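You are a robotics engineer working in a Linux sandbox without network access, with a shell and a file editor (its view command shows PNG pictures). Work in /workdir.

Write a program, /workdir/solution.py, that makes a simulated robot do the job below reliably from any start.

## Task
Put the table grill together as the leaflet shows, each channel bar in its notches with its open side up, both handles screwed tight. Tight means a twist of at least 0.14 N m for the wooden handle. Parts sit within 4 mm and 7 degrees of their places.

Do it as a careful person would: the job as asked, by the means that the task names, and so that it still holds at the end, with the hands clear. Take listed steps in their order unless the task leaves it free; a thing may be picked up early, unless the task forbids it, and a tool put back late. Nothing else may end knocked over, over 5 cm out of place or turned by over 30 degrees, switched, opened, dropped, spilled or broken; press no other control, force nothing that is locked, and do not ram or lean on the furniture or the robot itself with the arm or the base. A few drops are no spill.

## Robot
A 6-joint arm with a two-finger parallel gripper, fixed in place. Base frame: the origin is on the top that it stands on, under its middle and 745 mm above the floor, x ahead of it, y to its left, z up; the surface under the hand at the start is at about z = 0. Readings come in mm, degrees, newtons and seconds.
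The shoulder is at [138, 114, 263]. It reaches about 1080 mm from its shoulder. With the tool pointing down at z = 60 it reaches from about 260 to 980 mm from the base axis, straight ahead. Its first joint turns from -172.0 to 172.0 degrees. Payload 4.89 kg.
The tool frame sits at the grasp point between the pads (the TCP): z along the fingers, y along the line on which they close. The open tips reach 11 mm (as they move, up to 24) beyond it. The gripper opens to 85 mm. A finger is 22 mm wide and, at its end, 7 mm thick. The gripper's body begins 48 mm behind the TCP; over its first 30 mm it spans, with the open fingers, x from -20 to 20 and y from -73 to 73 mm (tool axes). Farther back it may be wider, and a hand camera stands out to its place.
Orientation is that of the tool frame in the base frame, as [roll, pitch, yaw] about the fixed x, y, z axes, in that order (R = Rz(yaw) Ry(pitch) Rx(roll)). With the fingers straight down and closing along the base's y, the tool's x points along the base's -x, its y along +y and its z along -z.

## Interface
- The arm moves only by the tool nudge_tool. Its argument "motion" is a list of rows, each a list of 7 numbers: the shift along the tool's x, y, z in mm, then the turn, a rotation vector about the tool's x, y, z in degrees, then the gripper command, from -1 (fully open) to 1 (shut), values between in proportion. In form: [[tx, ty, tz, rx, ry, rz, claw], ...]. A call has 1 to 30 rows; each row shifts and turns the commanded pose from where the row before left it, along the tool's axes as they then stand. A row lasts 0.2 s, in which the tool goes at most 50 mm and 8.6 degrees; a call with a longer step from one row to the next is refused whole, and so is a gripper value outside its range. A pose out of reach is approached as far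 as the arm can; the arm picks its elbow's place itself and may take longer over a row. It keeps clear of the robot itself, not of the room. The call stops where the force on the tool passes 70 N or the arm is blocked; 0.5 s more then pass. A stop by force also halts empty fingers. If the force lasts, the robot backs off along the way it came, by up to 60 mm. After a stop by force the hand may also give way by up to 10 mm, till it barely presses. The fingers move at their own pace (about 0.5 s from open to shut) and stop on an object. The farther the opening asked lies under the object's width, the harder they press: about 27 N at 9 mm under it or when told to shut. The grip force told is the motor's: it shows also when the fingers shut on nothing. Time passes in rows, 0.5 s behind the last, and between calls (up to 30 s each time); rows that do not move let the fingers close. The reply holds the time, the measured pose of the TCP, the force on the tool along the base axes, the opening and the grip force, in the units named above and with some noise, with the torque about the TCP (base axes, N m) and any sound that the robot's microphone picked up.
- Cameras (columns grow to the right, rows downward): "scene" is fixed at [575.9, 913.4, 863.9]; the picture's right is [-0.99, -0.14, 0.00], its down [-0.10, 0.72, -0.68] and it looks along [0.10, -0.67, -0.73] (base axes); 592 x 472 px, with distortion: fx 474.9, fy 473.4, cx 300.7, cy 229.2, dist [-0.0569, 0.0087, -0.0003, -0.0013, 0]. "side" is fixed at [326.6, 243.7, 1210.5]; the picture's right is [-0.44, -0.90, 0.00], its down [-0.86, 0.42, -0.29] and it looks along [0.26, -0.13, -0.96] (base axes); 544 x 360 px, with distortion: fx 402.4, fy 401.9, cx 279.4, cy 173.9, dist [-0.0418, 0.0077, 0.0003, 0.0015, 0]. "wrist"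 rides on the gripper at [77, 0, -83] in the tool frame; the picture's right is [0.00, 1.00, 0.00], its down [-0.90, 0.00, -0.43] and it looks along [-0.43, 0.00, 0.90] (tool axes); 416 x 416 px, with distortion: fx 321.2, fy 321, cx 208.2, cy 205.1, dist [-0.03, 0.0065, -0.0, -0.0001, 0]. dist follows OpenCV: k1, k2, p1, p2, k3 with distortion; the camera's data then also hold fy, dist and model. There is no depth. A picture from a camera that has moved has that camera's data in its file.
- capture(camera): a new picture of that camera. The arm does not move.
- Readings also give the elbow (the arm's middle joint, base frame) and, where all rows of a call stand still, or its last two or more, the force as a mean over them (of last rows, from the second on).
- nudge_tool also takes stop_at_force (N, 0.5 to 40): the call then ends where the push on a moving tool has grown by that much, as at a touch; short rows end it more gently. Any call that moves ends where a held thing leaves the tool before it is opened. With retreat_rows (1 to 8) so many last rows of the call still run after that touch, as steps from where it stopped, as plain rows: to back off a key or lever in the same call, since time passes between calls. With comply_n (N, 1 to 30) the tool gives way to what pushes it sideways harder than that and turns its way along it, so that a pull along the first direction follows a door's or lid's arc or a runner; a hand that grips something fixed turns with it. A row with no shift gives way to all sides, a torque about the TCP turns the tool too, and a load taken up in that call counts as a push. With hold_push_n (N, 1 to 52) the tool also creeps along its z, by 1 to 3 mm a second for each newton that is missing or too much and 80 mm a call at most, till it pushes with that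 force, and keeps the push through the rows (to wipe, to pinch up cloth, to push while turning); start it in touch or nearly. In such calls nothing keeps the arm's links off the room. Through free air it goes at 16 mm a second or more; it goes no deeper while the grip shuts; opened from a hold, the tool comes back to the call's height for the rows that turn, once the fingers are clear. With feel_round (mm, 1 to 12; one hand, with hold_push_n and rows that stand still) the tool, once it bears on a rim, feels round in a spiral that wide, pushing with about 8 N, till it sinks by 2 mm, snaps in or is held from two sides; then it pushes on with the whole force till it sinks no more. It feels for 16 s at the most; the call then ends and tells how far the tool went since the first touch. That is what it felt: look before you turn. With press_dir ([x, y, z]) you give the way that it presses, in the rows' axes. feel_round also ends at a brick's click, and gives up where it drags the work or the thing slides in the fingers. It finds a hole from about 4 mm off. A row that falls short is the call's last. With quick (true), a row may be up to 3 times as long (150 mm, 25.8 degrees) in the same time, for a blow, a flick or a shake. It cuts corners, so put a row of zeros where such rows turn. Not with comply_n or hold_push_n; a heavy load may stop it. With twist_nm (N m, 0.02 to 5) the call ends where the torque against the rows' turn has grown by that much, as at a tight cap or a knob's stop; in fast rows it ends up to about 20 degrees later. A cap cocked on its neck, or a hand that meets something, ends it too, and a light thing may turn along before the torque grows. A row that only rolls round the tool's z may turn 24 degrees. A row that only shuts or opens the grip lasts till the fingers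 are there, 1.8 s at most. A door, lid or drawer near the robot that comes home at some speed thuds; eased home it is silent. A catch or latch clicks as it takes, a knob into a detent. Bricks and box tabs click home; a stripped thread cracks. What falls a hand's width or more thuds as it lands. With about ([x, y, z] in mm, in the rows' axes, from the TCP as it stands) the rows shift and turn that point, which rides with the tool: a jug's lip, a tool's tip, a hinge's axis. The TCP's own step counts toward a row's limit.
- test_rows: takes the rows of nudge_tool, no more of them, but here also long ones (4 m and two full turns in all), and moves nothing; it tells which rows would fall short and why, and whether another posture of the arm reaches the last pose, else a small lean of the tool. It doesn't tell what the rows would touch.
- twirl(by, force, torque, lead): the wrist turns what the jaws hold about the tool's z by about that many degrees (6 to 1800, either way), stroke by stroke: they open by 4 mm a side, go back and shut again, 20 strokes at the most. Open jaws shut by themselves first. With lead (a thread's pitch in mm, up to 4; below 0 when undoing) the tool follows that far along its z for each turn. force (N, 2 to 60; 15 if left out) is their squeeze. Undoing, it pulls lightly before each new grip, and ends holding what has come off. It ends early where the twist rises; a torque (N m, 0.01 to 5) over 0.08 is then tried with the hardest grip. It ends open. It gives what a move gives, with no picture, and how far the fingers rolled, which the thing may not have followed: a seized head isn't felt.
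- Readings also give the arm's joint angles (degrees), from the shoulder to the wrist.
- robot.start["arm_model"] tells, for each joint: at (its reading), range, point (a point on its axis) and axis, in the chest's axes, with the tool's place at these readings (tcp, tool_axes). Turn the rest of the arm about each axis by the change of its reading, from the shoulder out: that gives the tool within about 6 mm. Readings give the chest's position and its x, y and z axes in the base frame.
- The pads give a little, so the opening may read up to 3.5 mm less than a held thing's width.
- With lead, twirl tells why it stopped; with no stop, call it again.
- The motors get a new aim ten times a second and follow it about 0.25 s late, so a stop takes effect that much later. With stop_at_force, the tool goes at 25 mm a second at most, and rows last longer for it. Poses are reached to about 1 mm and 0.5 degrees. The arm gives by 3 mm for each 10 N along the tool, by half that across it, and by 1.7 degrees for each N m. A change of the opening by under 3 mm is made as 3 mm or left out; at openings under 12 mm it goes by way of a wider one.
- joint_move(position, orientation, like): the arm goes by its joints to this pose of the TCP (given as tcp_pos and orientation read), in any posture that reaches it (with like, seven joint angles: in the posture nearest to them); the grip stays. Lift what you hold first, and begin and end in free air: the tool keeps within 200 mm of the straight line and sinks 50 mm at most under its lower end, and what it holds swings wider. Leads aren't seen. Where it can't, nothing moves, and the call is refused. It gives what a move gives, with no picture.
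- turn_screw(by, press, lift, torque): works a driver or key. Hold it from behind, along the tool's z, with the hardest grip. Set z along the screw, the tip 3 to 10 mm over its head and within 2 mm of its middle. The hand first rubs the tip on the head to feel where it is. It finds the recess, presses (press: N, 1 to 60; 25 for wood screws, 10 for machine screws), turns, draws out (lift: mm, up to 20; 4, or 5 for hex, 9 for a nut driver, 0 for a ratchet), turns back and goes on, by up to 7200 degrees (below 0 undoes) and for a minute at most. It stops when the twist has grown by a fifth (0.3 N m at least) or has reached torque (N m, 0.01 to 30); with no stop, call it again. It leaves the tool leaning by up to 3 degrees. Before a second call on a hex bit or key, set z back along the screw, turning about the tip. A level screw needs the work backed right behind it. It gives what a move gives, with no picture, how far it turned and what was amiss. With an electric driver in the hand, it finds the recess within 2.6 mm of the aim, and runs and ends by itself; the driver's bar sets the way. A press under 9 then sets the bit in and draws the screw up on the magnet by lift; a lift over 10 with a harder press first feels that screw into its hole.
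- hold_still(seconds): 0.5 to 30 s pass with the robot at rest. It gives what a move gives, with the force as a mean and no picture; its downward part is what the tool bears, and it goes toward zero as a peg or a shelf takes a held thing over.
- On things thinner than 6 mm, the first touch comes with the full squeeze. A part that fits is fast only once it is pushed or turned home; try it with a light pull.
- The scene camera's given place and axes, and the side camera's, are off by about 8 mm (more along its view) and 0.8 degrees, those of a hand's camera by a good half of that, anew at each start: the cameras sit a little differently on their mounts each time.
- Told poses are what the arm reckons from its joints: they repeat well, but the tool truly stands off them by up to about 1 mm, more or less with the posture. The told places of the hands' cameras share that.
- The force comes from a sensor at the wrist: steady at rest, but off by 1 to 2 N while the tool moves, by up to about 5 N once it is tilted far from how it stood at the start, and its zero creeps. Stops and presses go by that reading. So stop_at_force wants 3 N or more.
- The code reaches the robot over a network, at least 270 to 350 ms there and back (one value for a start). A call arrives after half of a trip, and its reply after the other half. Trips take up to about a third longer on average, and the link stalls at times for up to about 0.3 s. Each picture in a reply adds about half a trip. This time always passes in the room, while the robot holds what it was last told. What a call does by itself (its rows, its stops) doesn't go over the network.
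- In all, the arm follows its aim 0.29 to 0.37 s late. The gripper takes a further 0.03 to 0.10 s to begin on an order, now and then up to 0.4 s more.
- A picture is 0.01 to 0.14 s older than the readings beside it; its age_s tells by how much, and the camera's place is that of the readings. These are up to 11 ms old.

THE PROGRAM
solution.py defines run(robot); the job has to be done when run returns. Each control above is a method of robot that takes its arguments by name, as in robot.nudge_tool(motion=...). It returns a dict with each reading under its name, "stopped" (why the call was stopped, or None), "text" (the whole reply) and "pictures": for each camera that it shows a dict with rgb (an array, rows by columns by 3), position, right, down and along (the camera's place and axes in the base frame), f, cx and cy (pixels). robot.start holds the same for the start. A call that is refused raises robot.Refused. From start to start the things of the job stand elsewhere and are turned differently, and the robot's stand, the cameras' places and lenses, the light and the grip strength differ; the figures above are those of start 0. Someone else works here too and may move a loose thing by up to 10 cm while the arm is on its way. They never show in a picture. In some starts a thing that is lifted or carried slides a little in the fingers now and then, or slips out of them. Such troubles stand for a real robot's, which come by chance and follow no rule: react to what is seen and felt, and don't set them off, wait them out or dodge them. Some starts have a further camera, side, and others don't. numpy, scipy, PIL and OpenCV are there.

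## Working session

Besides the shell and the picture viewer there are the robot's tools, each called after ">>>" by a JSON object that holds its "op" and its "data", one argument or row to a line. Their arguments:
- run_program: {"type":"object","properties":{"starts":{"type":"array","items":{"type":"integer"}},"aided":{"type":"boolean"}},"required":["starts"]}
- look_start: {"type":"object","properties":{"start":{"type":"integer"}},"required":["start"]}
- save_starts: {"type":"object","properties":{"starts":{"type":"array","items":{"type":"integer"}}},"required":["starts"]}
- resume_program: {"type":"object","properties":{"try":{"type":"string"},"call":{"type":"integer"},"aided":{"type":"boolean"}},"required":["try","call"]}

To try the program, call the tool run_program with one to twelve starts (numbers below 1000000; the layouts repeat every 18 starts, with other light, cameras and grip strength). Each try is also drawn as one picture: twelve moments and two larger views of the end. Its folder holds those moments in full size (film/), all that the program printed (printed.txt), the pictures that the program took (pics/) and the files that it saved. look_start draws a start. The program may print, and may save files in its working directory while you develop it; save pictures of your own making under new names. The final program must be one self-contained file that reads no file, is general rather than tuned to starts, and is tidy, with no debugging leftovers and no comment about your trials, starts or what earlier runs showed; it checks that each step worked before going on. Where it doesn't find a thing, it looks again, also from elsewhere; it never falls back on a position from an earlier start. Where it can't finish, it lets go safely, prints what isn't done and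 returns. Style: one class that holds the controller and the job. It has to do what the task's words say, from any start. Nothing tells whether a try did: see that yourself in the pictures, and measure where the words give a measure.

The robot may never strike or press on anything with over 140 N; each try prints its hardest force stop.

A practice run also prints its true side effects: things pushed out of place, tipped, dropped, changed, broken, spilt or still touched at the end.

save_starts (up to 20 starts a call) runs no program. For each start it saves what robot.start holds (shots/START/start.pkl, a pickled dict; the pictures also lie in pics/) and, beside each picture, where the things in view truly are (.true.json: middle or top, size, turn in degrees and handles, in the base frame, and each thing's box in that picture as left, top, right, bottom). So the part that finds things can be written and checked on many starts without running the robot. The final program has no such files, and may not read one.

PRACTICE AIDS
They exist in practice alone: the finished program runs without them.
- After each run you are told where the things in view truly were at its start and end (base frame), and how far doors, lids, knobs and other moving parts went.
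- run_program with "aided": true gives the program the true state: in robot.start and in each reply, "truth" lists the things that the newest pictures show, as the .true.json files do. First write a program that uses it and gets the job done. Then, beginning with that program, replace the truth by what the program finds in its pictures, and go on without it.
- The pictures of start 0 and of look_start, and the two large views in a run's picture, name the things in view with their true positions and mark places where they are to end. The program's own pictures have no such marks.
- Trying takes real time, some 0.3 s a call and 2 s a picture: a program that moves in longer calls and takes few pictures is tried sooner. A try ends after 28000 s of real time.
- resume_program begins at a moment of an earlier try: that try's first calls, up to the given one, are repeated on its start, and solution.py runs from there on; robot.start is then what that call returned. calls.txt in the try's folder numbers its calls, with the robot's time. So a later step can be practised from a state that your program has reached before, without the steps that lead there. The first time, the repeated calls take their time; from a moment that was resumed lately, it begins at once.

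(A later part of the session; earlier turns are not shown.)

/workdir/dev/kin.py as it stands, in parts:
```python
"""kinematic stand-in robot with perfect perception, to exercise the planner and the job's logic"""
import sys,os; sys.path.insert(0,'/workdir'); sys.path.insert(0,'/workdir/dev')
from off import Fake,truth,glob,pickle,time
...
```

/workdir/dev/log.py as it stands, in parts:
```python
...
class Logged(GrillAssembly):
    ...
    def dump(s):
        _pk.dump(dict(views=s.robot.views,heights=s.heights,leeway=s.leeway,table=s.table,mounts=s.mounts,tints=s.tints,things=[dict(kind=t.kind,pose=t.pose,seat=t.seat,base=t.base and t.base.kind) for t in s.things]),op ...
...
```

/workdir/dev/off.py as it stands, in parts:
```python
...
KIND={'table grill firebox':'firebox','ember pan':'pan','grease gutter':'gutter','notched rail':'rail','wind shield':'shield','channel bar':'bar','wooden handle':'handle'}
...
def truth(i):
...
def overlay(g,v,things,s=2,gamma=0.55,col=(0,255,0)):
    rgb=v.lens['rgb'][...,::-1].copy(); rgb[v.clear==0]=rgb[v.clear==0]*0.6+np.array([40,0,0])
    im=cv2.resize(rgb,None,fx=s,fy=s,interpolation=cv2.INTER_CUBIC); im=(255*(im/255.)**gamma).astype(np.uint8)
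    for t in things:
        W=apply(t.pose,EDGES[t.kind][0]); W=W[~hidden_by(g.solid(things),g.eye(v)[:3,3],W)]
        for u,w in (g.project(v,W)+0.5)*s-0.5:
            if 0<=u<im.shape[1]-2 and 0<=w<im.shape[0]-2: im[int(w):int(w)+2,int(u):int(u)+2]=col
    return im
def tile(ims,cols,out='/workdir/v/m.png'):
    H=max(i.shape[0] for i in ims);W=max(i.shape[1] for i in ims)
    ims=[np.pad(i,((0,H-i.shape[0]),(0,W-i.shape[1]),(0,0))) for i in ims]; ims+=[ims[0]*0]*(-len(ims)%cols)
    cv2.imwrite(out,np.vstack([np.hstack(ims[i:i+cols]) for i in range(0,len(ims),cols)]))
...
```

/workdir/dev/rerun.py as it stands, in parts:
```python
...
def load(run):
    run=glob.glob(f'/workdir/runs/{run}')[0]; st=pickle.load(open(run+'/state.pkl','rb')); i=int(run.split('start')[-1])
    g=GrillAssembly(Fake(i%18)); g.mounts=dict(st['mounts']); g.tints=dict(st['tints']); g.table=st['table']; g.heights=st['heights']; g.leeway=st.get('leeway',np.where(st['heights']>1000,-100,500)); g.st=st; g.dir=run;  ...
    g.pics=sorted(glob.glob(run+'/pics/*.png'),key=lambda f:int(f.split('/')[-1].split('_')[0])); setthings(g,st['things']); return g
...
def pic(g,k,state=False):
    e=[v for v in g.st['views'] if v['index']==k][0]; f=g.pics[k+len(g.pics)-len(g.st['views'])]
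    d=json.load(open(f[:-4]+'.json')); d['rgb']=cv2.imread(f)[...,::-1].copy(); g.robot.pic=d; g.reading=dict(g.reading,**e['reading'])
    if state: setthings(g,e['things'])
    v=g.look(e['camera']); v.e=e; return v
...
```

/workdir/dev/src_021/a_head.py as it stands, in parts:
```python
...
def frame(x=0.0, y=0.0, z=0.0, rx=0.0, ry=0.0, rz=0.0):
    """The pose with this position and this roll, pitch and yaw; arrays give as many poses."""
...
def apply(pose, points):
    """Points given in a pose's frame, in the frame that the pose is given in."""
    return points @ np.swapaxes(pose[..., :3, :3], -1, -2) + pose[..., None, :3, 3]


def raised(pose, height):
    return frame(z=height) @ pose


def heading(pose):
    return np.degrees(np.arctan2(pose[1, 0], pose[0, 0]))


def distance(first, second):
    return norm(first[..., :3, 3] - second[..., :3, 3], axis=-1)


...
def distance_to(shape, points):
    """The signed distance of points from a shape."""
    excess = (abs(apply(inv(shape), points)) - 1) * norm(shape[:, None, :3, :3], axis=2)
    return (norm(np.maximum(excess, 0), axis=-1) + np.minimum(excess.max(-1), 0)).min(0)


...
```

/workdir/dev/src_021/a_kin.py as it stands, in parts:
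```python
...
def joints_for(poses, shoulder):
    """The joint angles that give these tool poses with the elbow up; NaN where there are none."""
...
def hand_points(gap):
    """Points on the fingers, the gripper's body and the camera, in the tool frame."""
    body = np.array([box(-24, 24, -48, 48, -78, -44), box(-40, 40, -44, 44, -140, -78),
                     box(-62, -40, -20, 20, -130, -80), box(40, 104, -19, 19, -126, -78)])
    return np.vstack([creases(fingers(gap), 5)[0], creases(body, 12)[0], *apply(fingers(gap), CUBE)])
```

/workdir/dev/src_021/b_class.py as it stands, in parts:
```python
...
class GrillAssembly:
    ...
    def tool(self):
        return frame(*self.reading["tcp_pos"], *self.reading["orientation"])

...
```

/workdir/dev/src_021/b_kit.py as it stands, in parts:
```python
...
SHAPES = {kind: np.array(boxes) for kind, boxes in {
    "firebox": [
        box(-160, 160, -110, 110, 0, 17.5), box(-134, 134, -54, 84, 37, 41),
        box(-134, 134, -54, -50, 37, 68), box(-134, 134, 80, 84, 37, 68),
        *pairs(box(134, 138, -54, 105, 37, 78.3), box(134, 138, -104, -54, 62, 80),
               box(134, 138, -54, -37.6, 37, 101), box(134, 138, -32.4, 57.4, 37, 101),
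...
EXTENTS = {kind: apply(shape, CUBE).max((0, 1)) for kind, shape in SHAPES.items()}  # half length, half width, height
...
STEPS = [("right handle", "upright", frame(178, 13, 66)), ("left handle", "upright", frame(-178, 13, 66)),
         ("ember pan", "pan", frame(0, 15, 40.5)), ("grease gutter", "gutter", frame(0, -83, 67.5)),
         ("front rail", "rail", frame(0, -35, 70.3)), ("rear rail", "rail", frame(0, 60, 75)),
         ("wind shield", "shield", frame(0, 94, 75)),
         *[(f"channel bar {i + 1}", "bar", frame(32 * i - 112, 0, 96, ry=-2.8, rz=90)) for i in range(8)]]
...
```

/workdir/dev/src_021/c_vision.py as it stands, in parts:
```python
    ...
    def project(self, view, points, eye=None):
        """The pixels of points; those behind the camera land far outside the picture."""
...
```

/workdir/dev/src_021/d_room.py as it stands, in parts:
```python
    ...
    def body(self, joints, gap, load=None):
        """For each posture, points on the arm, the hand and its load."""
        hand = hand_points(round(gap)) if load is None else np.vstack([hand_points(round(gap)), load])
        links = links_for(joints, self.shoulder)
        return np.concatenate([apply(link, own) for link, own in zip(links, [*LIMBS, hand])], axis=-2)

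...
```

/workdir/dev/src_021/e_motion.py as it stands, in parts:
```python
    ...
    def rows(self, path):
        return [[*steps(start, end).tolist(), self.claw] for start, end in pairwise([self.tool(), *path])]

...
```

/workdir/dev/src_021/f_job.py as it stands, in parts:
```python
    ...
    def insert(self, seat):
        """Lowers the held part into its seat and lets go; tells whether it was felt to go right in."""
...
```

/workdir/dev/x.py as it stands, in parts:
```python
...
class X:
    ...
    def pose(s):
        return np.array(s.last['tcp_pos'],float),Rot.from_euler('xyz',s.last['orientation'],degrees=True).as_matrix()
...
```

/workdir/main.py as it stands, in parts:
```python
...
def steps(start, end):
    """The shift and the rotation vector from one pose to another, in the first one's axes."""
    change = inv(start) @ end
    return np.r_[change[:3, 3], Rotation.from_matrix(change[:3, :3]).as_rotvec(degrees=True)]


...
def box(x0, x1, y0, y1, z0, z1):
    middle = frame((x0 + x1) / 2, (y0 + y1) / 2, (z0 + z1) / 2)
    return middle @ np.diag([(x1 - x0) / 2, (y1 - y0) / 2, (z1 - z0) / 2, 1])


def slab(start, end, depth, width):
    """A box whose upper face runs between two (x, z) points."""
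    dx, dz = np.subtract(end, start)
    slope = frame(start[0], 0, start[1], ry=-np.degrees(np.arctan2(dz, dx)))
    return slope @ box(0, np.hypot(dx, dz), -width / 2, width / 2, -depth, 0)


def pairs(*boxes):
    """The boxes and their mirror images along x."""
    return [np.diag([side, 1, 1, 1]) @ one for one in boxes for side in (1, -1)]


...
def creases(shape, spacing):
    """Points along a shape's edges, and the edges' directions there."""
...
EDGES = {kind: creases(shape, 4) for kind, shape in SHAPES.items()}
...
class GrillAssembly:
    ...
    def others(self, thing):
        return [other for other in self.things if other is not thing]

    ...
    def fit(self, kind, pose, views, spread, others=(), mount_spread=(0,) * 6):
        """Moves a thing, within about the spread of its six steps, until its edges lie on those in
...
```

```bash
cd /workdir && cat > /tmp/a.py <<'E'
import sys; sys.path.insert(0,'/workdir/dev')
from rerun import *
g=load('021_start8'); ims=[]
for k in (159,161,163,165,167,184,189,206,223):
    v=pic(g,k); im=cv2.resize(v.lens['rgb'][108:308,58:358,::-1],None,fx=2,fy=2,interpolation=cv2.INTER_CUBIC); im=(255*(im/255.)**0.6).astype(np.uint8); cv2.putText(im,str(k),(5,25),0,0.9,(0,255,0),2); ims.append(im)
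    if k==159: print([t for t in (v.e['truth']['things'] if isinstance(v.e['truth'],dict) else v.e['truth']) if t['tilt']>10])
tile(ims,3)
E
python3 /tmp/a.py
```

```text
[{'name': 'channel bar', 'centre': [792.0, 542.0, 9.0], 'size': [17.0, 170.0, 16.0], 'yaw': 104.0, 'tilt': 90, 'foot_top_z': [0.0, 17.0]}, {'name': 'channel bar', 'centre': [966.0, 31.0, 9.0], 'size': [17.0, 170.0, 16.0], 'yaw': -49.0, 'tilt': 90, 'foot_top_z': [0.0, 17.0]}]
```

View /workdir/v/m.png

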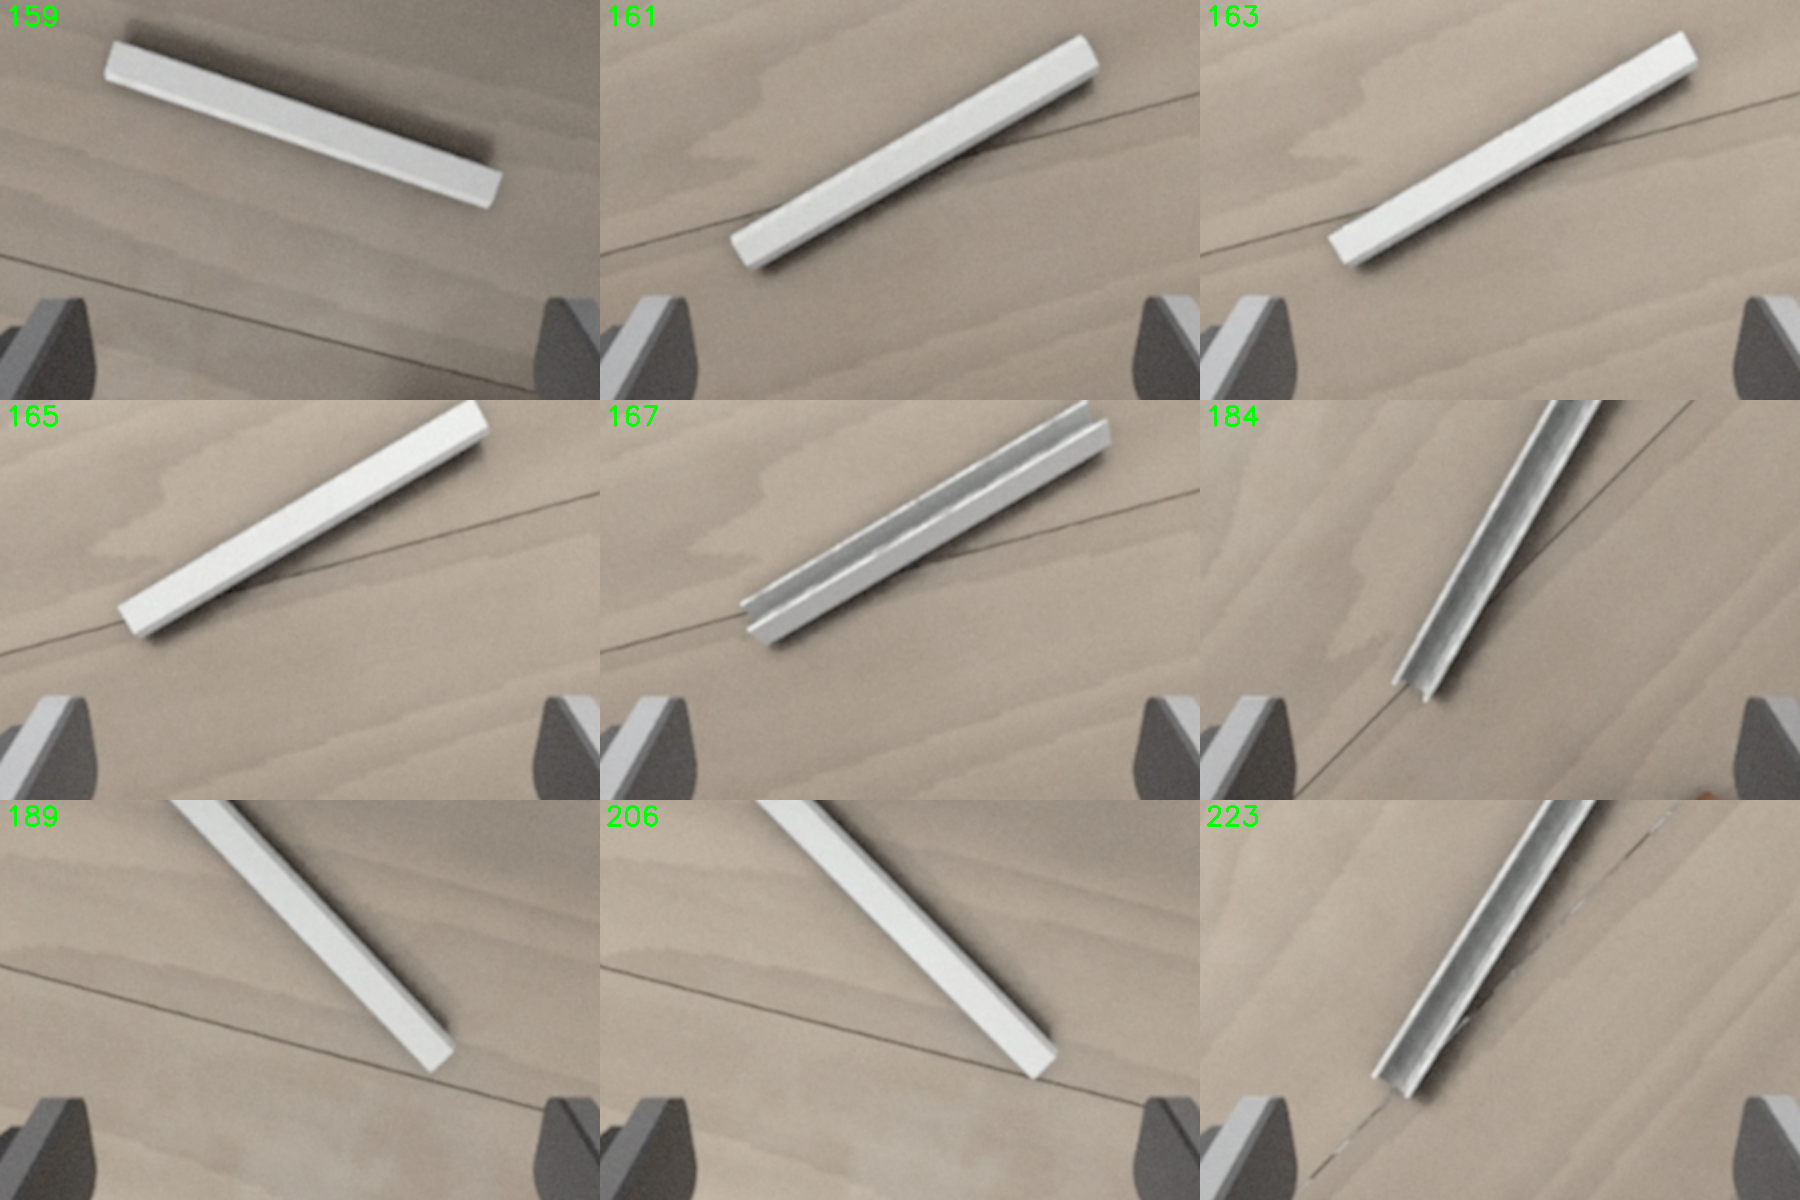

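```bash
cd /workdir && f(){ grep -E "p($2)\]" runs/021_start$1/log.txt | grep -v test_rows | sed -E 's/  +/ /g' | cut -c1-185 | head -${3:-14}; echo; }; f 8 "189|190" 11; f 8 "206|207" 10; f 12 "114|115" 10; f 14 "174|175" 10; f 14 "110|111" 12; f 15 "18|19" 9
```

```text
[1132 2033s p189] locate bar [0.96] ERR [-1.5 -0.9 -1. ] -0.7 tilt 90
[1132 2033s p189] fit bar 1 q=0.39 moved [-3.2 0.5 0. 0. 0. 0.9] ERR [-4.7 -0.3 -1. ] 0.3 tilt 90
[1132 2033s p189] -> UPSET ERR [-4.7 -0.3 -1. ] 0.3 tilt 90
[1134 2033s p189] plan bar 240 cost 0.0 x -4 z 35 tilt -10 mis [0. 0. 0.] open 32 q [ 29. 69. 45. 124. 93. 14.] [ 15. 62. 63. 92. 49. -53.] 0.8s
[1134 2033s p189] PICK bar[787.5 540.5 0. ]
[1140 2048s p190] shut 15.8 31.8 [-0.2, -0.2, 0.5]
[1141 2051s p190] nudge_tool ['stop_at_force=10'] row 10: the held thing left the tool [783.2, 539.5, 68.0] F [0.0, -0.7, -0.1] [0.05, 0.0, -0.01] gap 0.0 
[1141 2051s p190] !! pick RuntimeError('it slipped out of the fingers')
[1141 2051s p190] !! advance RuntimeError('it slipped out of the fingers')
[1141 2051s p190] FREE_HAND
[1143 2056s p190] TAKE_STOCK

[1208 2138s p206] locate bar [0.95] ERR [-1.2 0.9 -1. ] -0.7 tilt 90
[1208 2138s p206] fit bar 1 q=0.41 moved [-4.4 0.5 0. 0. 0. 1.3] ERR [-5.5 1.5 -1. ] 0.6 tilt 90
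[1208 2138s p206] -> UPSET ERR [-5.5 1.5 -1. ] 0.6 tilt 90
[1210 2138s p206] plan bar 240 cost 0.0 x -4 z 35 tilt -10 mis [0. 0. 0.] open 32 q [ 29. 69. 45. 124. 93. 14.] [ 15. 62. 63. 92. 49. -53.] 0.8s
[1210 2138s p206] PICK bar[784.3 546.1 0. ]
[1216 2154s p207] shut 15.8 31.8 [-0.7, -0.2, 2.5]
[1217 2157s p207] PUT_DOWN
[1222 2169s p207] nudge_tool ['stop_at_force=5'] row 16: the held thing left the tool [641.4, 463.9, 47.1] F [-1.2, 0.2, -0.5] [-0.02, -0.05, -0.06] gap 0.0 
[1222 2169s p207] !! put_down RuntimeError('it slipped out of the fingers')
[1222 2169s p207] !! advance RuntimeError('it slipped out of the fingers')

[662 1284s p114] locate bar [0.98] ERR [1.5 0.6 0. ] -1.0 tilt 0
[662 1284s p114] fit bar 1 q=0.71 moved [-0.7 -0.2 0. 0. 0. 0.7] ERR [0.8 0.4 0. ] -0.3 tilt 0
[664 1284s p114] plan bar 2 cost 0.0 x 4 z 35 tilt 10 mis [-0. -0. -0.] open 32 q [-11. 45. 92. 134. 99. -71.] [-48. 34. 93. 122. 85. 47.] 0.0s
[664 1284s p114] PICK bar[719.1 -36.1 0. ]
[668 1290s p115] fit bar 1 q=0.63 moved [-0.5 -0.5 0.1 0. 0. 0. ] ERR [ 0.3 -0.1 0.1] -0.2 tilt 0
[670 1295s p115] shut 0.0 27.4 [-0.1, -0.3, -0.4]
[670 1295s p115] !! pick RuntimeError('the fingers did not shut on it')
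[670 1295s p115] !! advance RuntimeError('the fingers did not shut on it')
[670 1295s p115] FREE_HAND
[672 1300s p115] TAKE_STOCK

[962 1716s p174] locate bar [0.98] ERR [ 0.8 -1.3 0. ] 1.3 tilt 0
[962 1716s p174] fit bar 1 q=0.73 moved [-0.3 0.9 0. 0. 0. -0.9] ERR [ 0.5 -0.3 0. ] 0.4 tilt 0
[964 1716s p174] plan bar 2 cost 0.0 x 0 z 33 tilt 0 mis [ 0. -0. -0.] open 32 q [ -11. 67. 46. 113. 90. -104.] [-37. 23. 114. 138. 92. 53.] 0.1s
[964 1716s p174] PICK bar[921.3 -35.5 0. ]
[969 1730s p175] fit bar 1 q=0.67 moved [ 0.8 -0.2 0.1 0. 0. -0. ] ERR [ 1.3 -0.6 0.1] 0.4 tilt 0
[971 1736s p175] shut 0.0 32.2 [-0.1, 0.4, 0.9]
[971 1736s p175] !! pick RuntimeError('the fingers did not shut on it')
[971 1736s p175] !! advance RuntimeError('the fingers did not shut on it')
[971 1736s p175] FREE_HAND
[973 1740s p175] TAKE_STOCK

[594 1119s p110] fit rack 1 q=0.64 moved [-0.8 -0.7 0. 0. 0. 0.2] no truth
[594 1119s p110] fit rail 1 q=0.59 moved [ 0.7 0.6 -0. 0.1 0.1 0.1] ERR [ 0.7 -0.2 -0.5] 0.2 tilt 0
[598 1119s p110] plan rail 2 cost 1.5 x 0 z 46 tilt 0 mis [3. 0. 0.] open 16 q [-75. 16. 147. 162. 92. 19.] [-36. 22. 118. 140. 90. -36.] 0.9s
[598 1119s p110] PICK rail[ 264.4 -287.4 8.5]
[603 1130s p111] fit rail 1 q=0.58 moved [ 0.5 -1.3 0. 0. 0. -0.2] ERR [ 1.2 -1.5 -0.5] -0.0 tilt 0
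[605 1136s p111] shut 4.0 40.0 [-1.0, 2.1, 7.2]
[606 1137s p111] nudge_tool ['stop_at_force=10'] row 1: PUSH [266.3, -286.5, 54.5] F [-0.9, 1.6, 2.7] [0.07, 0.04, -0.09] gap 4.0 
[606 1137s p111] !! pick RuntimeError('something holds it down')
[606 1137s p111] !! advance RuntimeError('something holds it down')
[606 1137s p111] FREE_HAND
[607 1138s p111] nudge_tool ['stop_at_force=12'] row 2: PUSH [266.3, -286.6, 54.5] F [0.3, 0.6, 1.0] [-0.19, 0.07, -0.07] gap 4.0 
[610 1144s p111] TAKE_STOCK

[91 155s p18] locate handle [0.97] ERR [ 0.5 -0.8 0. ] 0.8 tilt 91
[97 155s p18] plan handle 240 cost 1.0 x -12 z 30 tilt -30 mis [ 0. -0. -0.] open 40 q [ -65. 22. 149. 153. 65. -127.] [-16. 48. 93. 82. 104. -8.] 0.5s
[97 155s p18] PICK handle[ 385. -121. 0.]
[104 173s p19] nudge_tool ['stop_at_force=6'] row 7: PUSH [378.6, -131.4, 61.9] F [-2.2, -0.3, -1.8] [0.04, -0.07, -0.12] gap 39.5 
[104 173s p19] !! pick RuntimeError('the fingers met something')
[104 173s p19] !! advance RuntimeError('the fingers met something')
[104 173s p19] FREE_HAND
[106 178s p19] TAKE_STOCK
```

```bash
cd /workdir && cat > /tmp/a.py <<'E'
import sys; sys.path.insert(0,'/workdir/dev')
from rerun import *
g=load('021_start15'); v=pic(g,19,True)
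T=g.tool(); print(T[:3,3], T[:3,:3])
TT=truth(15)
for dz in (0,-10,-18,-22,-30,-50):
    q=joints_for(raised(T,dz),g.shoulder); P=g.body(q,40)
    print(dz,q.round(),'min z',P[:,2].min().round(),[(t.kind,distance_to(t.pose@SHAPES[t.kind],P).min().round(1)) for t in g.things if distance_to(t.pose@SHAPES[t.kind],P).min()<40])
im=overlay(g,v,g.things); v2=pic(g,20); 
tile([im,overlay(g,pic(g,18,True),g.things)],2)
E
python3 /tmp/a.py; grep -E "p(35)\]" runs/021_start15/log.txt | grep -v test_rows | cut -c1-200; sed -n 100,106p runs/021_start15/calls.txt
```

```text
[ 378.9 -130.6   79.2] [[-0.47 -0.84  0.26]
 [-0.73  0.54  0.42]
 [-0.5   0.   -0.87]]
0 [ -65.   10.  148.  140.   65. -127.] min z 54.0 [('firebox', np.float64(16.2)), ('handle', np.float64(27.1))]
-10 [ -65.   12.  148.  143.   65. -127.] min z 44.0 [('firebox', np.float64(8.4)), ('handle', np.float64(17.4))]
-18 [ -65.   14.  148.  145.   65. -127.] min z 36.0 [('firebox', np.float64(4.0)), ('rail', np.float64(34.3)), ('handle', np.float64(10.3))]
-22 [ -65.   15.  148.  146.   65. -127.] min z 32.0 [('firebox', np.float64(3.9)), ('rail', np.float64(30.3)), ('handle', np.float64(7.3))]
-30 [ -65.   17.  148.  148.   65. -127.] min z 24.0 [('firebox', np.float64(3.9)), ('rail', np.float64(22.3)), ('rail', np.float64(35.5)), ('handle', np.float64(5.8))]
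-50 [ -65.   22.  149.  153.   65. -127.] min z 4.0 [('firebox', np.float64(3.4)), ('rack', np.float64(21.2)), ('rail', np.float64(2.9)), ('rail', np.float64(23.6)), ('handle', np.float64(5.8))]
[172 270s p35]    locate handle [0.97] ERR [ 1.8 -0.   0. ] 0.8 tilt 91
[176 270s p35]   plan handle 240 cost 1.6 x -17 z 28 tilt 45 mis [-10.6   0.   10.6] open 54 q [-78.  28. 153. 154.  53.  49.] [ -43.   32.  123.  120.   59. -143.] 1.4s
[176 270s p35] PICK handle[ 385.  -119.5    0. ]
100 163.0 s nudge_tool
101 168.2 s nudge_tool
102 170.2 s nudge_tool
103 170.6 s capture
104 173.0 s nudge_tool
105 174.4 s nudge_tool
106 177.8 s nudge_tool
```

View /workdir/v/m.png

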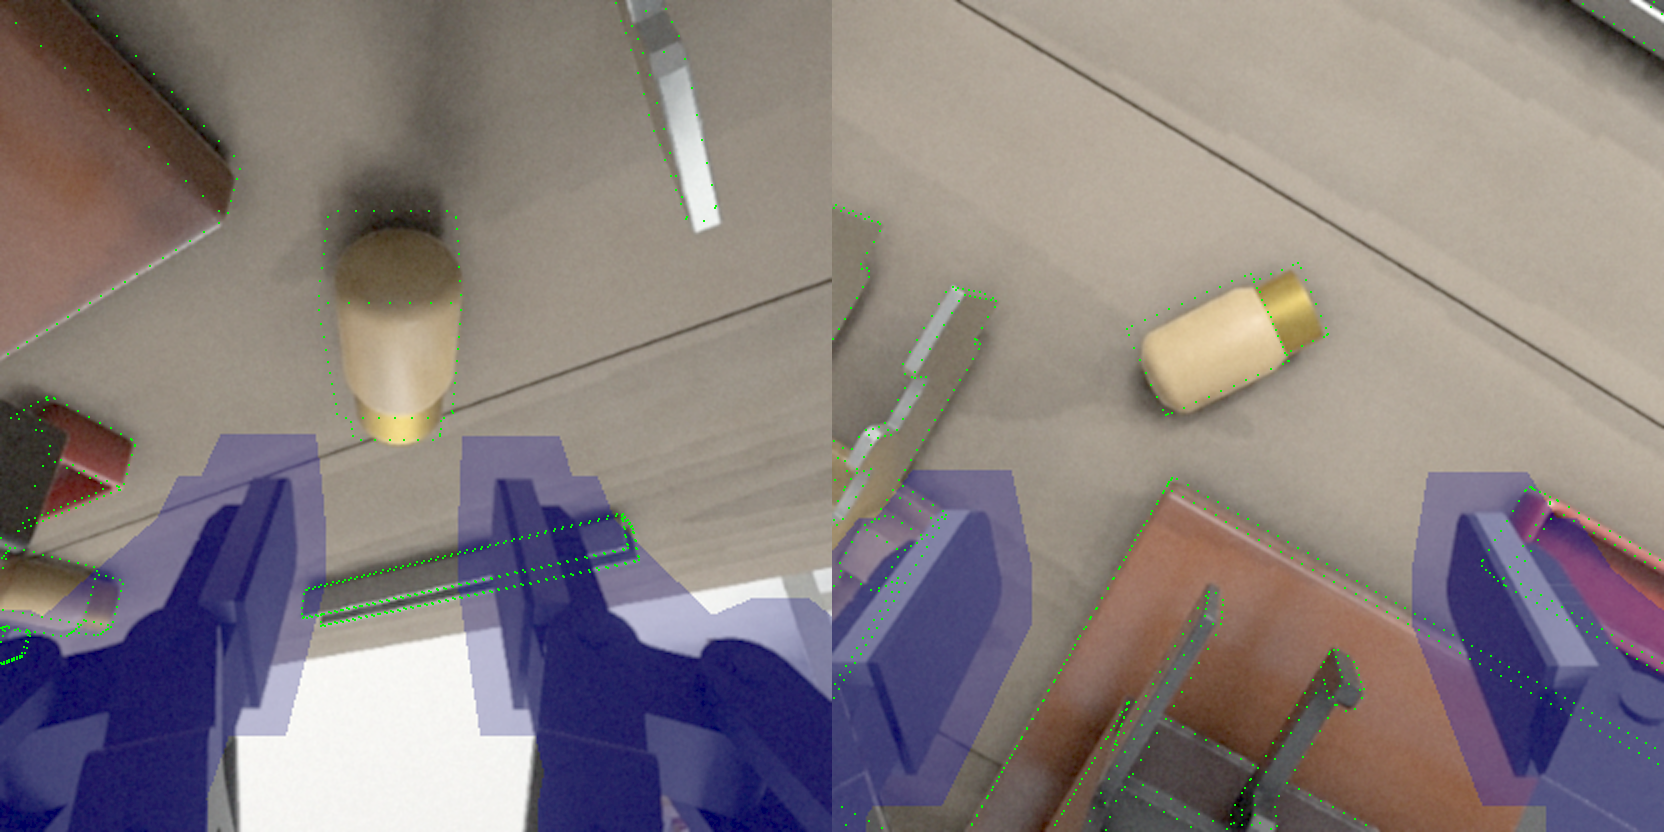

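```bash
cd /workdir && cat > /tmp/a.py <<'E'
import sys,re; sys.path.insert(0,'/workdir/dev')
from rerun import *
g=load('021_start15'); v=pic(g,19,True); T=raised(g.tool(),-18); H=hand_points(40); d=distance_to(g.firebox.pose@SHAPES['firebox'],apply(T,H)); i=np.argsort(d)[:3]; print(H[i],d[i],apply(inv(g.firebox.pose)@T,H[i]))
# final true errors, firebox frame from the rails/handles fit
E=[]
for d in sorted(glob.glob('/workdir/runs/019_*')+glob.glob('/workdir/runs/021_*')):
    st=pickle.load(open(d+'/state.pkl','rb')); T={}
    for v in st['views'][-3:]:
        for t in (v['truth']['things'] if isinstance(v['truth'],dict) else v['truth']): T[t['name'],tuple(np.round(np.array(t['centre'])/6))]=t
    T=list(T.values()); fb=[t for t in T if t['name']=='table grill firebox'][0]
    me=[t for t in st['things'] if t['kind']=='firebox'][0]['pose']
    F=frame(*fb['centre'][:2],0,rz=fb['yaw']+np.clip((heading(me)-fb['yaw']+180)%360-180,-.5,.5)); row=[]
    for name,kind,seat in STEPS:
        c=[t for t in T if KIND.get(t['name'])==('handle' if kind=='upright' else kind)]
        want=apply(seat,np.array([[0,0,EXTENTS[kind][2]/2]]))[0]
        e=min([apply(inv(F),np.array([t['centre']],float))[0]-want for t in c],key=norm)
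        mine=[t for t in st['things'] if t['seat'] is not None and distance(t['seat'],seat)<1]
        m=(inv(me)@mine[0]['pose'])[:3,3]-seat[:3,3] if mine else e*np.nan
        if norm(e)<8: E.append((kind,d[-11:],e,m))
for k in 'upright pan gutter rail shield bar'.split():
    A=np.array([x[2] for x in E if x[0]==k]); print(k,len(A),'mean',A.mean(0),'sd',A.std(0),'max',abs(A).max(0),'worst',np.sort(norm(A,axis=1))[-4:])
B=np.array([[x[2][1],x[3][1]] for x in E if x[0]=='bar']); B=B[np.isfinite(B).all(1)]; print('bar true-measured',(B[:,0]-B[:,1]).mean(),(B[:,0]-B[:,1]).std(),'measured',B[:,1].mean(),B[:,1].std(),np.histogram(abs(B[:,1]),[0,1,1.5,2,2.5,3,9])[0])
for x in E:
    if x[0]=='bar' and norm(x[2])>2.5: print(x)
E
python3 /tmp/a.py
```

```text
[[ 10.   -49.   -27.85]
 [  5.   -49.   -27.85]
 [ 15.   -49.   -27.85]] [3.95 5.03 6.27] [[ 141.93 -104.35   80.1 ]
 [ 139.6  -108.     82.6 ]
 [ 144.27 -100.7    77.6 ]]
upright 48 mean [0.05 0.08 0.  ] sd [0.37 0.93 0.  ] max [1.29 2.   0.  ] worst [1.64 1.71 2.08 2.38]
pan 24 mean [ 0.19  0.23 -0.33] sd [0.83 0.77 0.8 ] max [2.05 1.99 3.5 ] worst [2.13 2.33 2.35 3.61]
gutter 24 mean [ 0.19 -0.11  0.5 ] sd [0.62 0.64 0.  ] max [1.52 1.43 0.5 ] worst [1.4  1.52 1.6  1.7 ]
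rail 48 mean [ 0.15  0.03 -0.15] sd [0.71 0.35 0.15] max [1.73 1.   0.3 ] worst [1.34 1.35 1.48 1.73]
shield 24 mean [ 0.17 -0.01  0.5 ] sd [0.75 0.2  0.  ] max [1.58 0.66 0.5 ] worst [1.28 1.32 1.39 1.66]
bar 191 mean [-0.06  0.06  0.01] sd [0.75 0.93 0.  ] max [2.02 3.16 0.01] worst [2.53 2.59 2.88 3.16]
bar true-measured 0.2518383951635809 0.8029910680409083 measured -0.19571703523829304 0.847542054747047 [147  26  15   2   1   0]
('bar', '/019_start3', array([-1.11,  2.66,  0.01]), array([-0.  ,  1.82,  0.09]))
('bar', '/019_start6', array([-0.01,  3.16,  0.01]), array([0.  , 0.7 , 0.03]))
('bar', '/019_start9', array([0.99, 2.32, 0.01]), array([-0.  , -0.59, -0.03]))
('bar', '/021_start4', array([ 2.02, -1.61,  0.01]), array([-0.  , -1.35, -0.07]))
```

```bash
cd /workdir && tail -14 runs/019_start6/log.txt | cut -c1-150; cat > /tmp/a.py <<'E'
import sys,re; sys.path.insert(0,'/workdir/dev')
from rerun import *
g=load('019_start6'); n=len(g.st['views']); ims=[]
for k in (n-3,n-2):
    v=pic(g,k); ims.append(overlay(g,v,[t for t in g.things if t.kind=='bar'],s=2))
tile(ims,2)
E
python3 /tmp/a.py
```

```text
[552 1321s p102]    fit firebox 2 q=0.40 moved [ 0.4 -0.4  0.   0.   0.  -0. ] ERR [ 0.3  0.2 -0.5] -0.1 tilt 0
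[552 1321s p102]    fit bar 2 q=0.48 moved [ 1.2  0.4  0.7 -0.  -0.1  0.1] ERR [-1.8  0.1  0.8] -0.0 tilt 3
[552 1321s p102] REVIEW
[558 1330s p104]    fit firebox 2 q=0.47 moved [ 0.   0.1  0.   0.   0.  -0. ] ERR [ 0.4  0.3 -0.5] -0.2 tilt 0
[558 1330s p104]    fit bar 2 q=0.43 moved [ 0.7  1.3  0.2 -0.1 -0.1  0.1] ERR [ 0.3 -0.1  0.2] -0.1 tilt 3
[558 1330s p104]    fit bar 2 q=0.40 moved [ 1.2  0.8  0.3 -0.1 -0.1  0.2] ERR [ 0.9 -0.5  0.3] 0.1 tilt 3
[558 1330s p104]    fit bar 2 q=0.45 moved [ 0.7  0.4  0.6 -0.   0.   0. ] ERR [-2.2  0.1  0.7] -0.2 tilt 3
[558 1330s p104]    fit bar 2 q=0.40 moved [-0.2  0.6  0.1  0.  -0.1  0.1] ERR [-0.3 -0.8  0.1] -0.0 tilt 3
[558 1330s p104]    fit bar 2 q=0.39 moved [ 0.  -0.1 -0.3  0.  -0.   0. ] ERR [-1.5  0.3 -0.4] -0.2 tilt 3
[558 1330s p104]    fit bar 2 q=0.47 moved [-0.7  0.1 -0.4 -0.1 -0.2  0.3] ERR [-0.7 -0.2 -0.5] 0.1 tilt 3
[558 1330s p104]    fit bar 2 q=0.42 moved [ 1.   1.1  0.4 -0.1 -0.  -0.1] ERR [-0.2 -0.2  0.4] -0.3 tilt 3
[558 1330s p104]    fit bar 2 q=0.45 moved [-2.7  0.3  0.7 -0.   0.1 -0. ] ERR [-1.5 -1.1  0.6] -0.2 tilt 3
[559 1330s p105] VERDICT [] 3.3908116094064975
[559 1330s p105] END cpu 53
```

View /workdir/v/m.png

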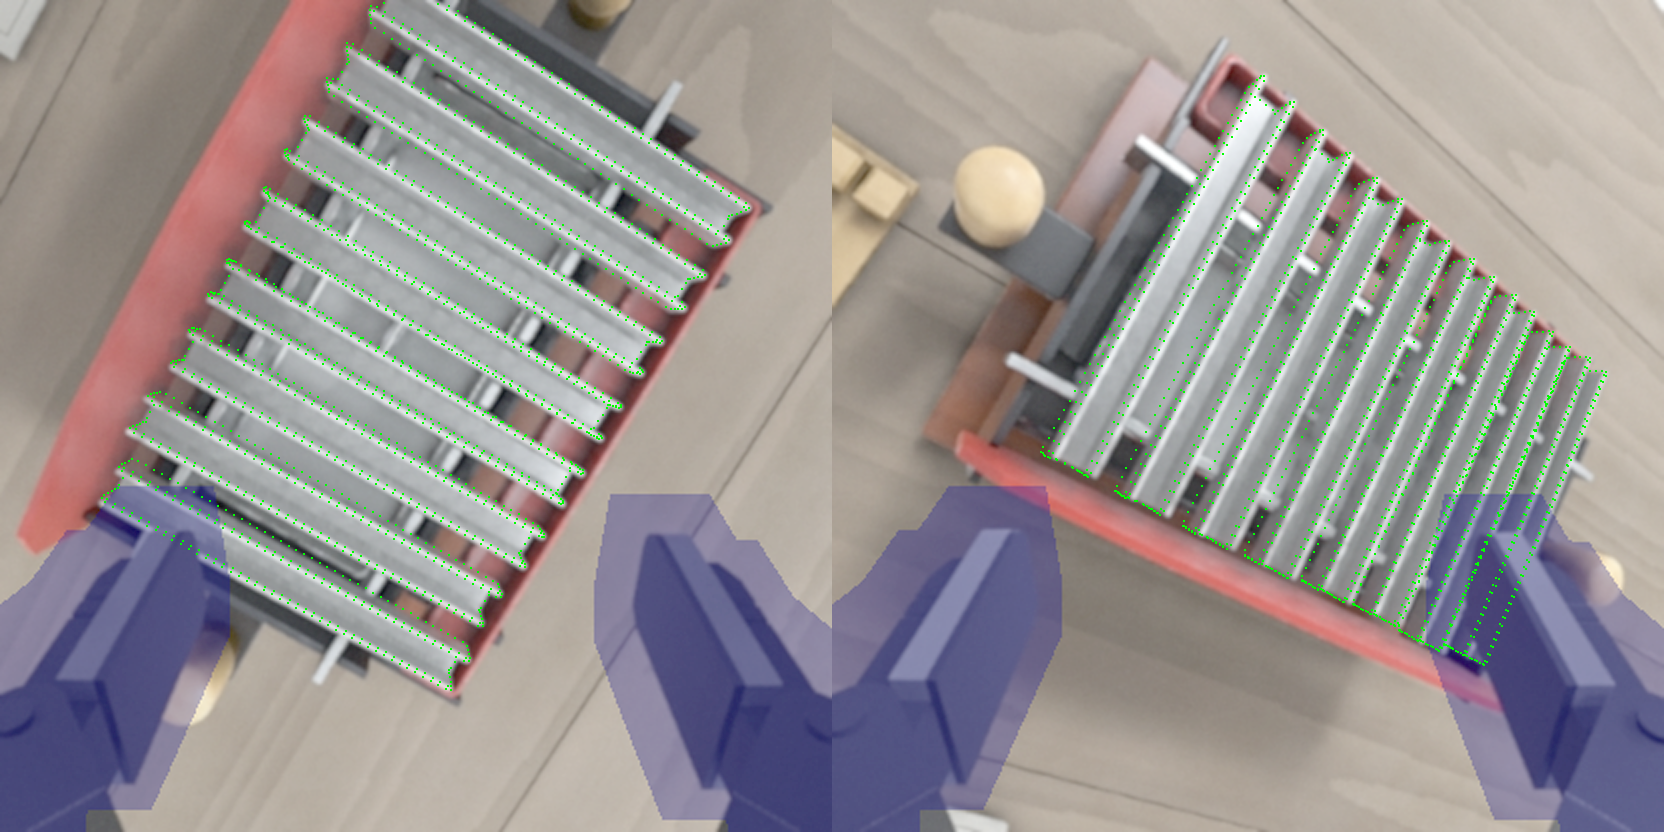

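```bash
cd /workdir && cat > /tmp/a.py <<'E'
import sys,re; sys.path.insert(0,'/workdir/dev')
from rerun import *
import main
def cham(c,t=1.7):
    side=lambda *b:[frame(rz=90)@x for x in pairs(*b)]
    return np.array([box(-85,85,c-8.5,8.5-c,0,t),*side(box(8.5-t,8.5,-85,85,c,16), slab((8.5,c),(8.5-c,0),t,170))])
old=SHAPES['bar']
def dense(S,k):
    P,D=creases(S,4); P2,D2=creases(S,4/k); m=abs(D[:,0])>.9; m2=abs(D2[:,0])<.1
    return np.vstack([P[m],P2[m2]]),np.vstack([D[m],D2[m2]])
V={'old':(old,creases(old,4)),'c3':(cham(3),creases(cham(3),4)),'c4.5':(cham(4.5),creases(cham(4.5),4)),'c3.5d':(cham(3.5),dense(cham(3.5),2)),'oldd':(old,dense(old,2))}
R={k:[] for k in V}
for d in sorted(glob.glob('/workdir/runs/019_*')+glob.glob('/workdir/runs/021_*'))[int(sys.argv[1])::2]:
    g=load(d.split('/')[-1]); n=len(g.st['views']); vs=[pic(g,k) for k in (n-3,n-2)]
    T={}
    for v in g.st['views'][-3:]:
        for t in (v['truth']['things'] if isinstance(v['truth'],dict) else v['truth']): T[t['name'],tuple(np.round(np.array(t['centre'])/6))]=t
    T=[t for t in T.values() if t['name']=='channel bar']
    for k,(S,Ed) in V.items():
        SHAPES['bar']=S; EDGES['bar']=Ed
        for t in g.things:
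            if t.kind=='bar' and t.seat is not None:
                P=g.firebox.pose@t.seat; p,q=g.fit('bar',P,vs,[3,.5,.5,.3,.2,.2],g.others(t))
                tr=min([apply(inv(P),np.array([u['centre']],float))[0] for u in T],key=norm); R[k].append((tr[0],steps(P,p)[0],q))
pickle.dump(R,open(f'/tmp/R{sys.argv[1]}.pkl','wb'))
E
(OMP_NUM_THREADS=1 python3 /tmp/a.py 0 & OMP_NUM_THREADS=1 python3 /tmp/a.py 1; wait); python3 - <<'E'
import pickle,numpy as np
A,B=[pickle.load(open(f'/tmp/R{i}.pkl','rb')) for i in (0,1)]
for k in A:
    r=np.array(A[k]+B[k]); e=r[:,1]-r[:,0]; print(k,len(r),'bias %.2f sd %.2f max %.1f'%(e.mean(),e.std(),abs(e).max()),'slope %.2f'%np.polyfit(r[:,0],r[:,1],1)[0],'q %.2f min %.2f'%(r[:,2].mean(),r[:,2].min()),np.sort(abs(e))[-5:].round(1))
E
```

```text
old 191 bias -0.17 sd 0.86 max 3.0 slope 0.49 q 0.58 min 0.39 [2.5 2.5 2.6 2.7 3. ]
c3 191 bias -0.14 sd 0.85 max 2.8 slope 0.52 q 0.59 min 0.39 [2.1 2.4 2.7 2.7 2.8]
c4.5 191 bias -0.16 sd 0.80 max 2.8 slope 0.54 q 0.56 min 0.40 [2.  2.  2.4 2.5 2.8]
c3.5d 191 bias -0.18 sd 0.89 max 2.8 slope 0.54 q 0.58 min 0.39 [2.5 2.7 2.8 2.8 2.8]
oldd 191 bias -0.19 sd 0.89 max 2.9 slope 0.53 q 0.58 min 0.39 [2.6 2.7 2.7 2.7 2.9]
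```

```bash
cd /workdir && python3 - <<'E'
import pickle,numpy as np
np.set_printoptions(suppress=True,linewidth=200,precision=1)
A,B=[pickle.load(open(f'/tmp/R{i}.pkl','rb')) for i in (0,1)]
for k in ('old','c4.5'):
    r=np.array(A[k]+B[k]); e=r[:,1]-r[:,0]
    for i in np.argsort(-abs(e))[:8]: print(k,i,r[i],e[max(0,i-3):i+4])
E
```

```text
old 106 [ 1.1 -1.9  0.6] [-0.2 -2.1 -1.7 -3.  -0.2  0.3 -1.4]
old 19 [ 2.7 -0.   0.5] [-0.   0.9  0.  -2.7 -1.5 -1.2 -1.2]
old 161 [ 1.4 -1.2  0.7] [ 0.9  1.1 -1.3 -2.6  1.  -0.1 -0.1]
old 23 [ 0.7 -1.8  0.6] [-1.5 -1.2 -1.2 -2.5 -0.2 -0.1 -0. ]
old 110 [ 1.  -1.6  0.5] [-0.2  0.3 -1.4 -2.5 -0.6 -0.1 -0.9]
old 6 [ 1.7 -0.8  0.6] [-0.1 -0.2  0.8 -2.5 -0.3 -0.  -0.2]
old 129 [2.9 0.7 0.4] [-1.1  0.3  0.9 -2.2 -0.3 -1.5 -0.7]
old 104 [ 0.8 -1.3  0.5] [-0.4 -0.4 -0.2 -2.1 -1.7 -3.  -0.2]
c4.5 161 [ 1.4 -1.4  0.7] [ 1.   1.3 -1.4 -2.8  1.2 -0.2 -0.2]
c4.5 23 [ 0.7 -1.8  0.5] [-1.5 -1.1 -1.3 -2.5 -0.2 -0.  -0.1]
c4.5 19 [2.7 0.2 0.5] [-0.1  0.7  0.1 -2.4 -1.5 -1.1 -1.3]
c4.5 104 [ 0.8 -1.2  0.5] [-0.3 -0.4 -0.2 -2.  -1.7 -2.  -0.8]
c4.5 106 [ 1.1 -0.9  0.5] [-0.2 -2.  -1.7 -2.  -0.8 -0.1 -1.3]
c4.5 189 [ 1.2 -0.8  0.6] [ 0.6 -0.5 -1.6 -2.  -0.6]
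c4.5 129 [2.9 1.  0.5] [-1.1  0.3  0.9 -1.9 -0.3 -1.4 -0.9]
c4.5 134 [-1.2 -3.   0.5] [-1.4 -0.9 -0.  -1.8 -0.2  0.4 -0.8]
```

```bash
cd /workdir && cat > /tmp/a.py <<'E'
import sys,re; sys.path.insert(0,'/workdir/dev')
from rerun import *
ims=[]; rows=[]
for d in sorted(glob.glob('/workdir/runs/019_*')+glob.glob('/workdir/runs/021_*')):
    g=load(d.split('/')[-1]); n=len(g.st['views']); vs=[pic(g,k) for k in (n-3,n-2)]
    T={}
    for v in g.st['views'][-3:]:
        for t in (v['truth']['things'] if isinstance(v['truth'],dict) else v['truth']): T[t['name'],tuple(np.round(np.array(t['centre'])/6))]=t
    T=[t for t in T.values() if t['name']=='channel bar']
    for t in g.things:
        if t.kind=='bar' and t.seat is not None:
            P=g.firebox.pose@min([s[2] for s in STEPS],key=lambda s:distance(s,t.seat)); p=apply(inv(P),t.pose[None,:3,3])[0]
            tr=min([apply(inv(P),np.array([u['centre']],float))[0] for u in T],key=norm); rows.append((tr[0],p[0]))
            if abs(tr[0]-p[0])>2.3 and len(ims)<20:
                print(d[-11:],t.seat[0,3],tr[0].round(1),p[0].round(1))
                for v in vs:
                    im=overlay(g,v,[SimpleNamespace(kind='bar',pose=P@frame(p[0]))],s=8,gamma=0.7); im=np.pad(im,((200,200),(200,200),(0,0)))
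                    for e in (-85,85):
                        c=(g.project(v,apply(P,np.array([[e,0,8.]])))[0]*8+200).astype(int).clip(150,3500); ims.append(im[c[1]-150:c[1]+150,c[0]-150:c[0]+150])
r=np.array(rows); e=r[:,1]-r[:,0]; print(e.mean(),e.std(),np.sort(e)[[0,1,2,3,4,-5,-4,-3,-2,-1]])
tile(ims,4)
E
python3 /tmp/a.py
```

```text
/019_start0 112.0 -1.7 0.8
019_start16 -79.99999999999994 2.7 -0.0
019_start16 -112.0 0.7 -1.8
021_start14 -112.0 1.4 -1.2
-0.12332352806772627 0.8251577032252034 [-2.7  -2.6  -2.55 -2.19 -1.96  1.14  1.38  1.4   1.52  2.51]
```

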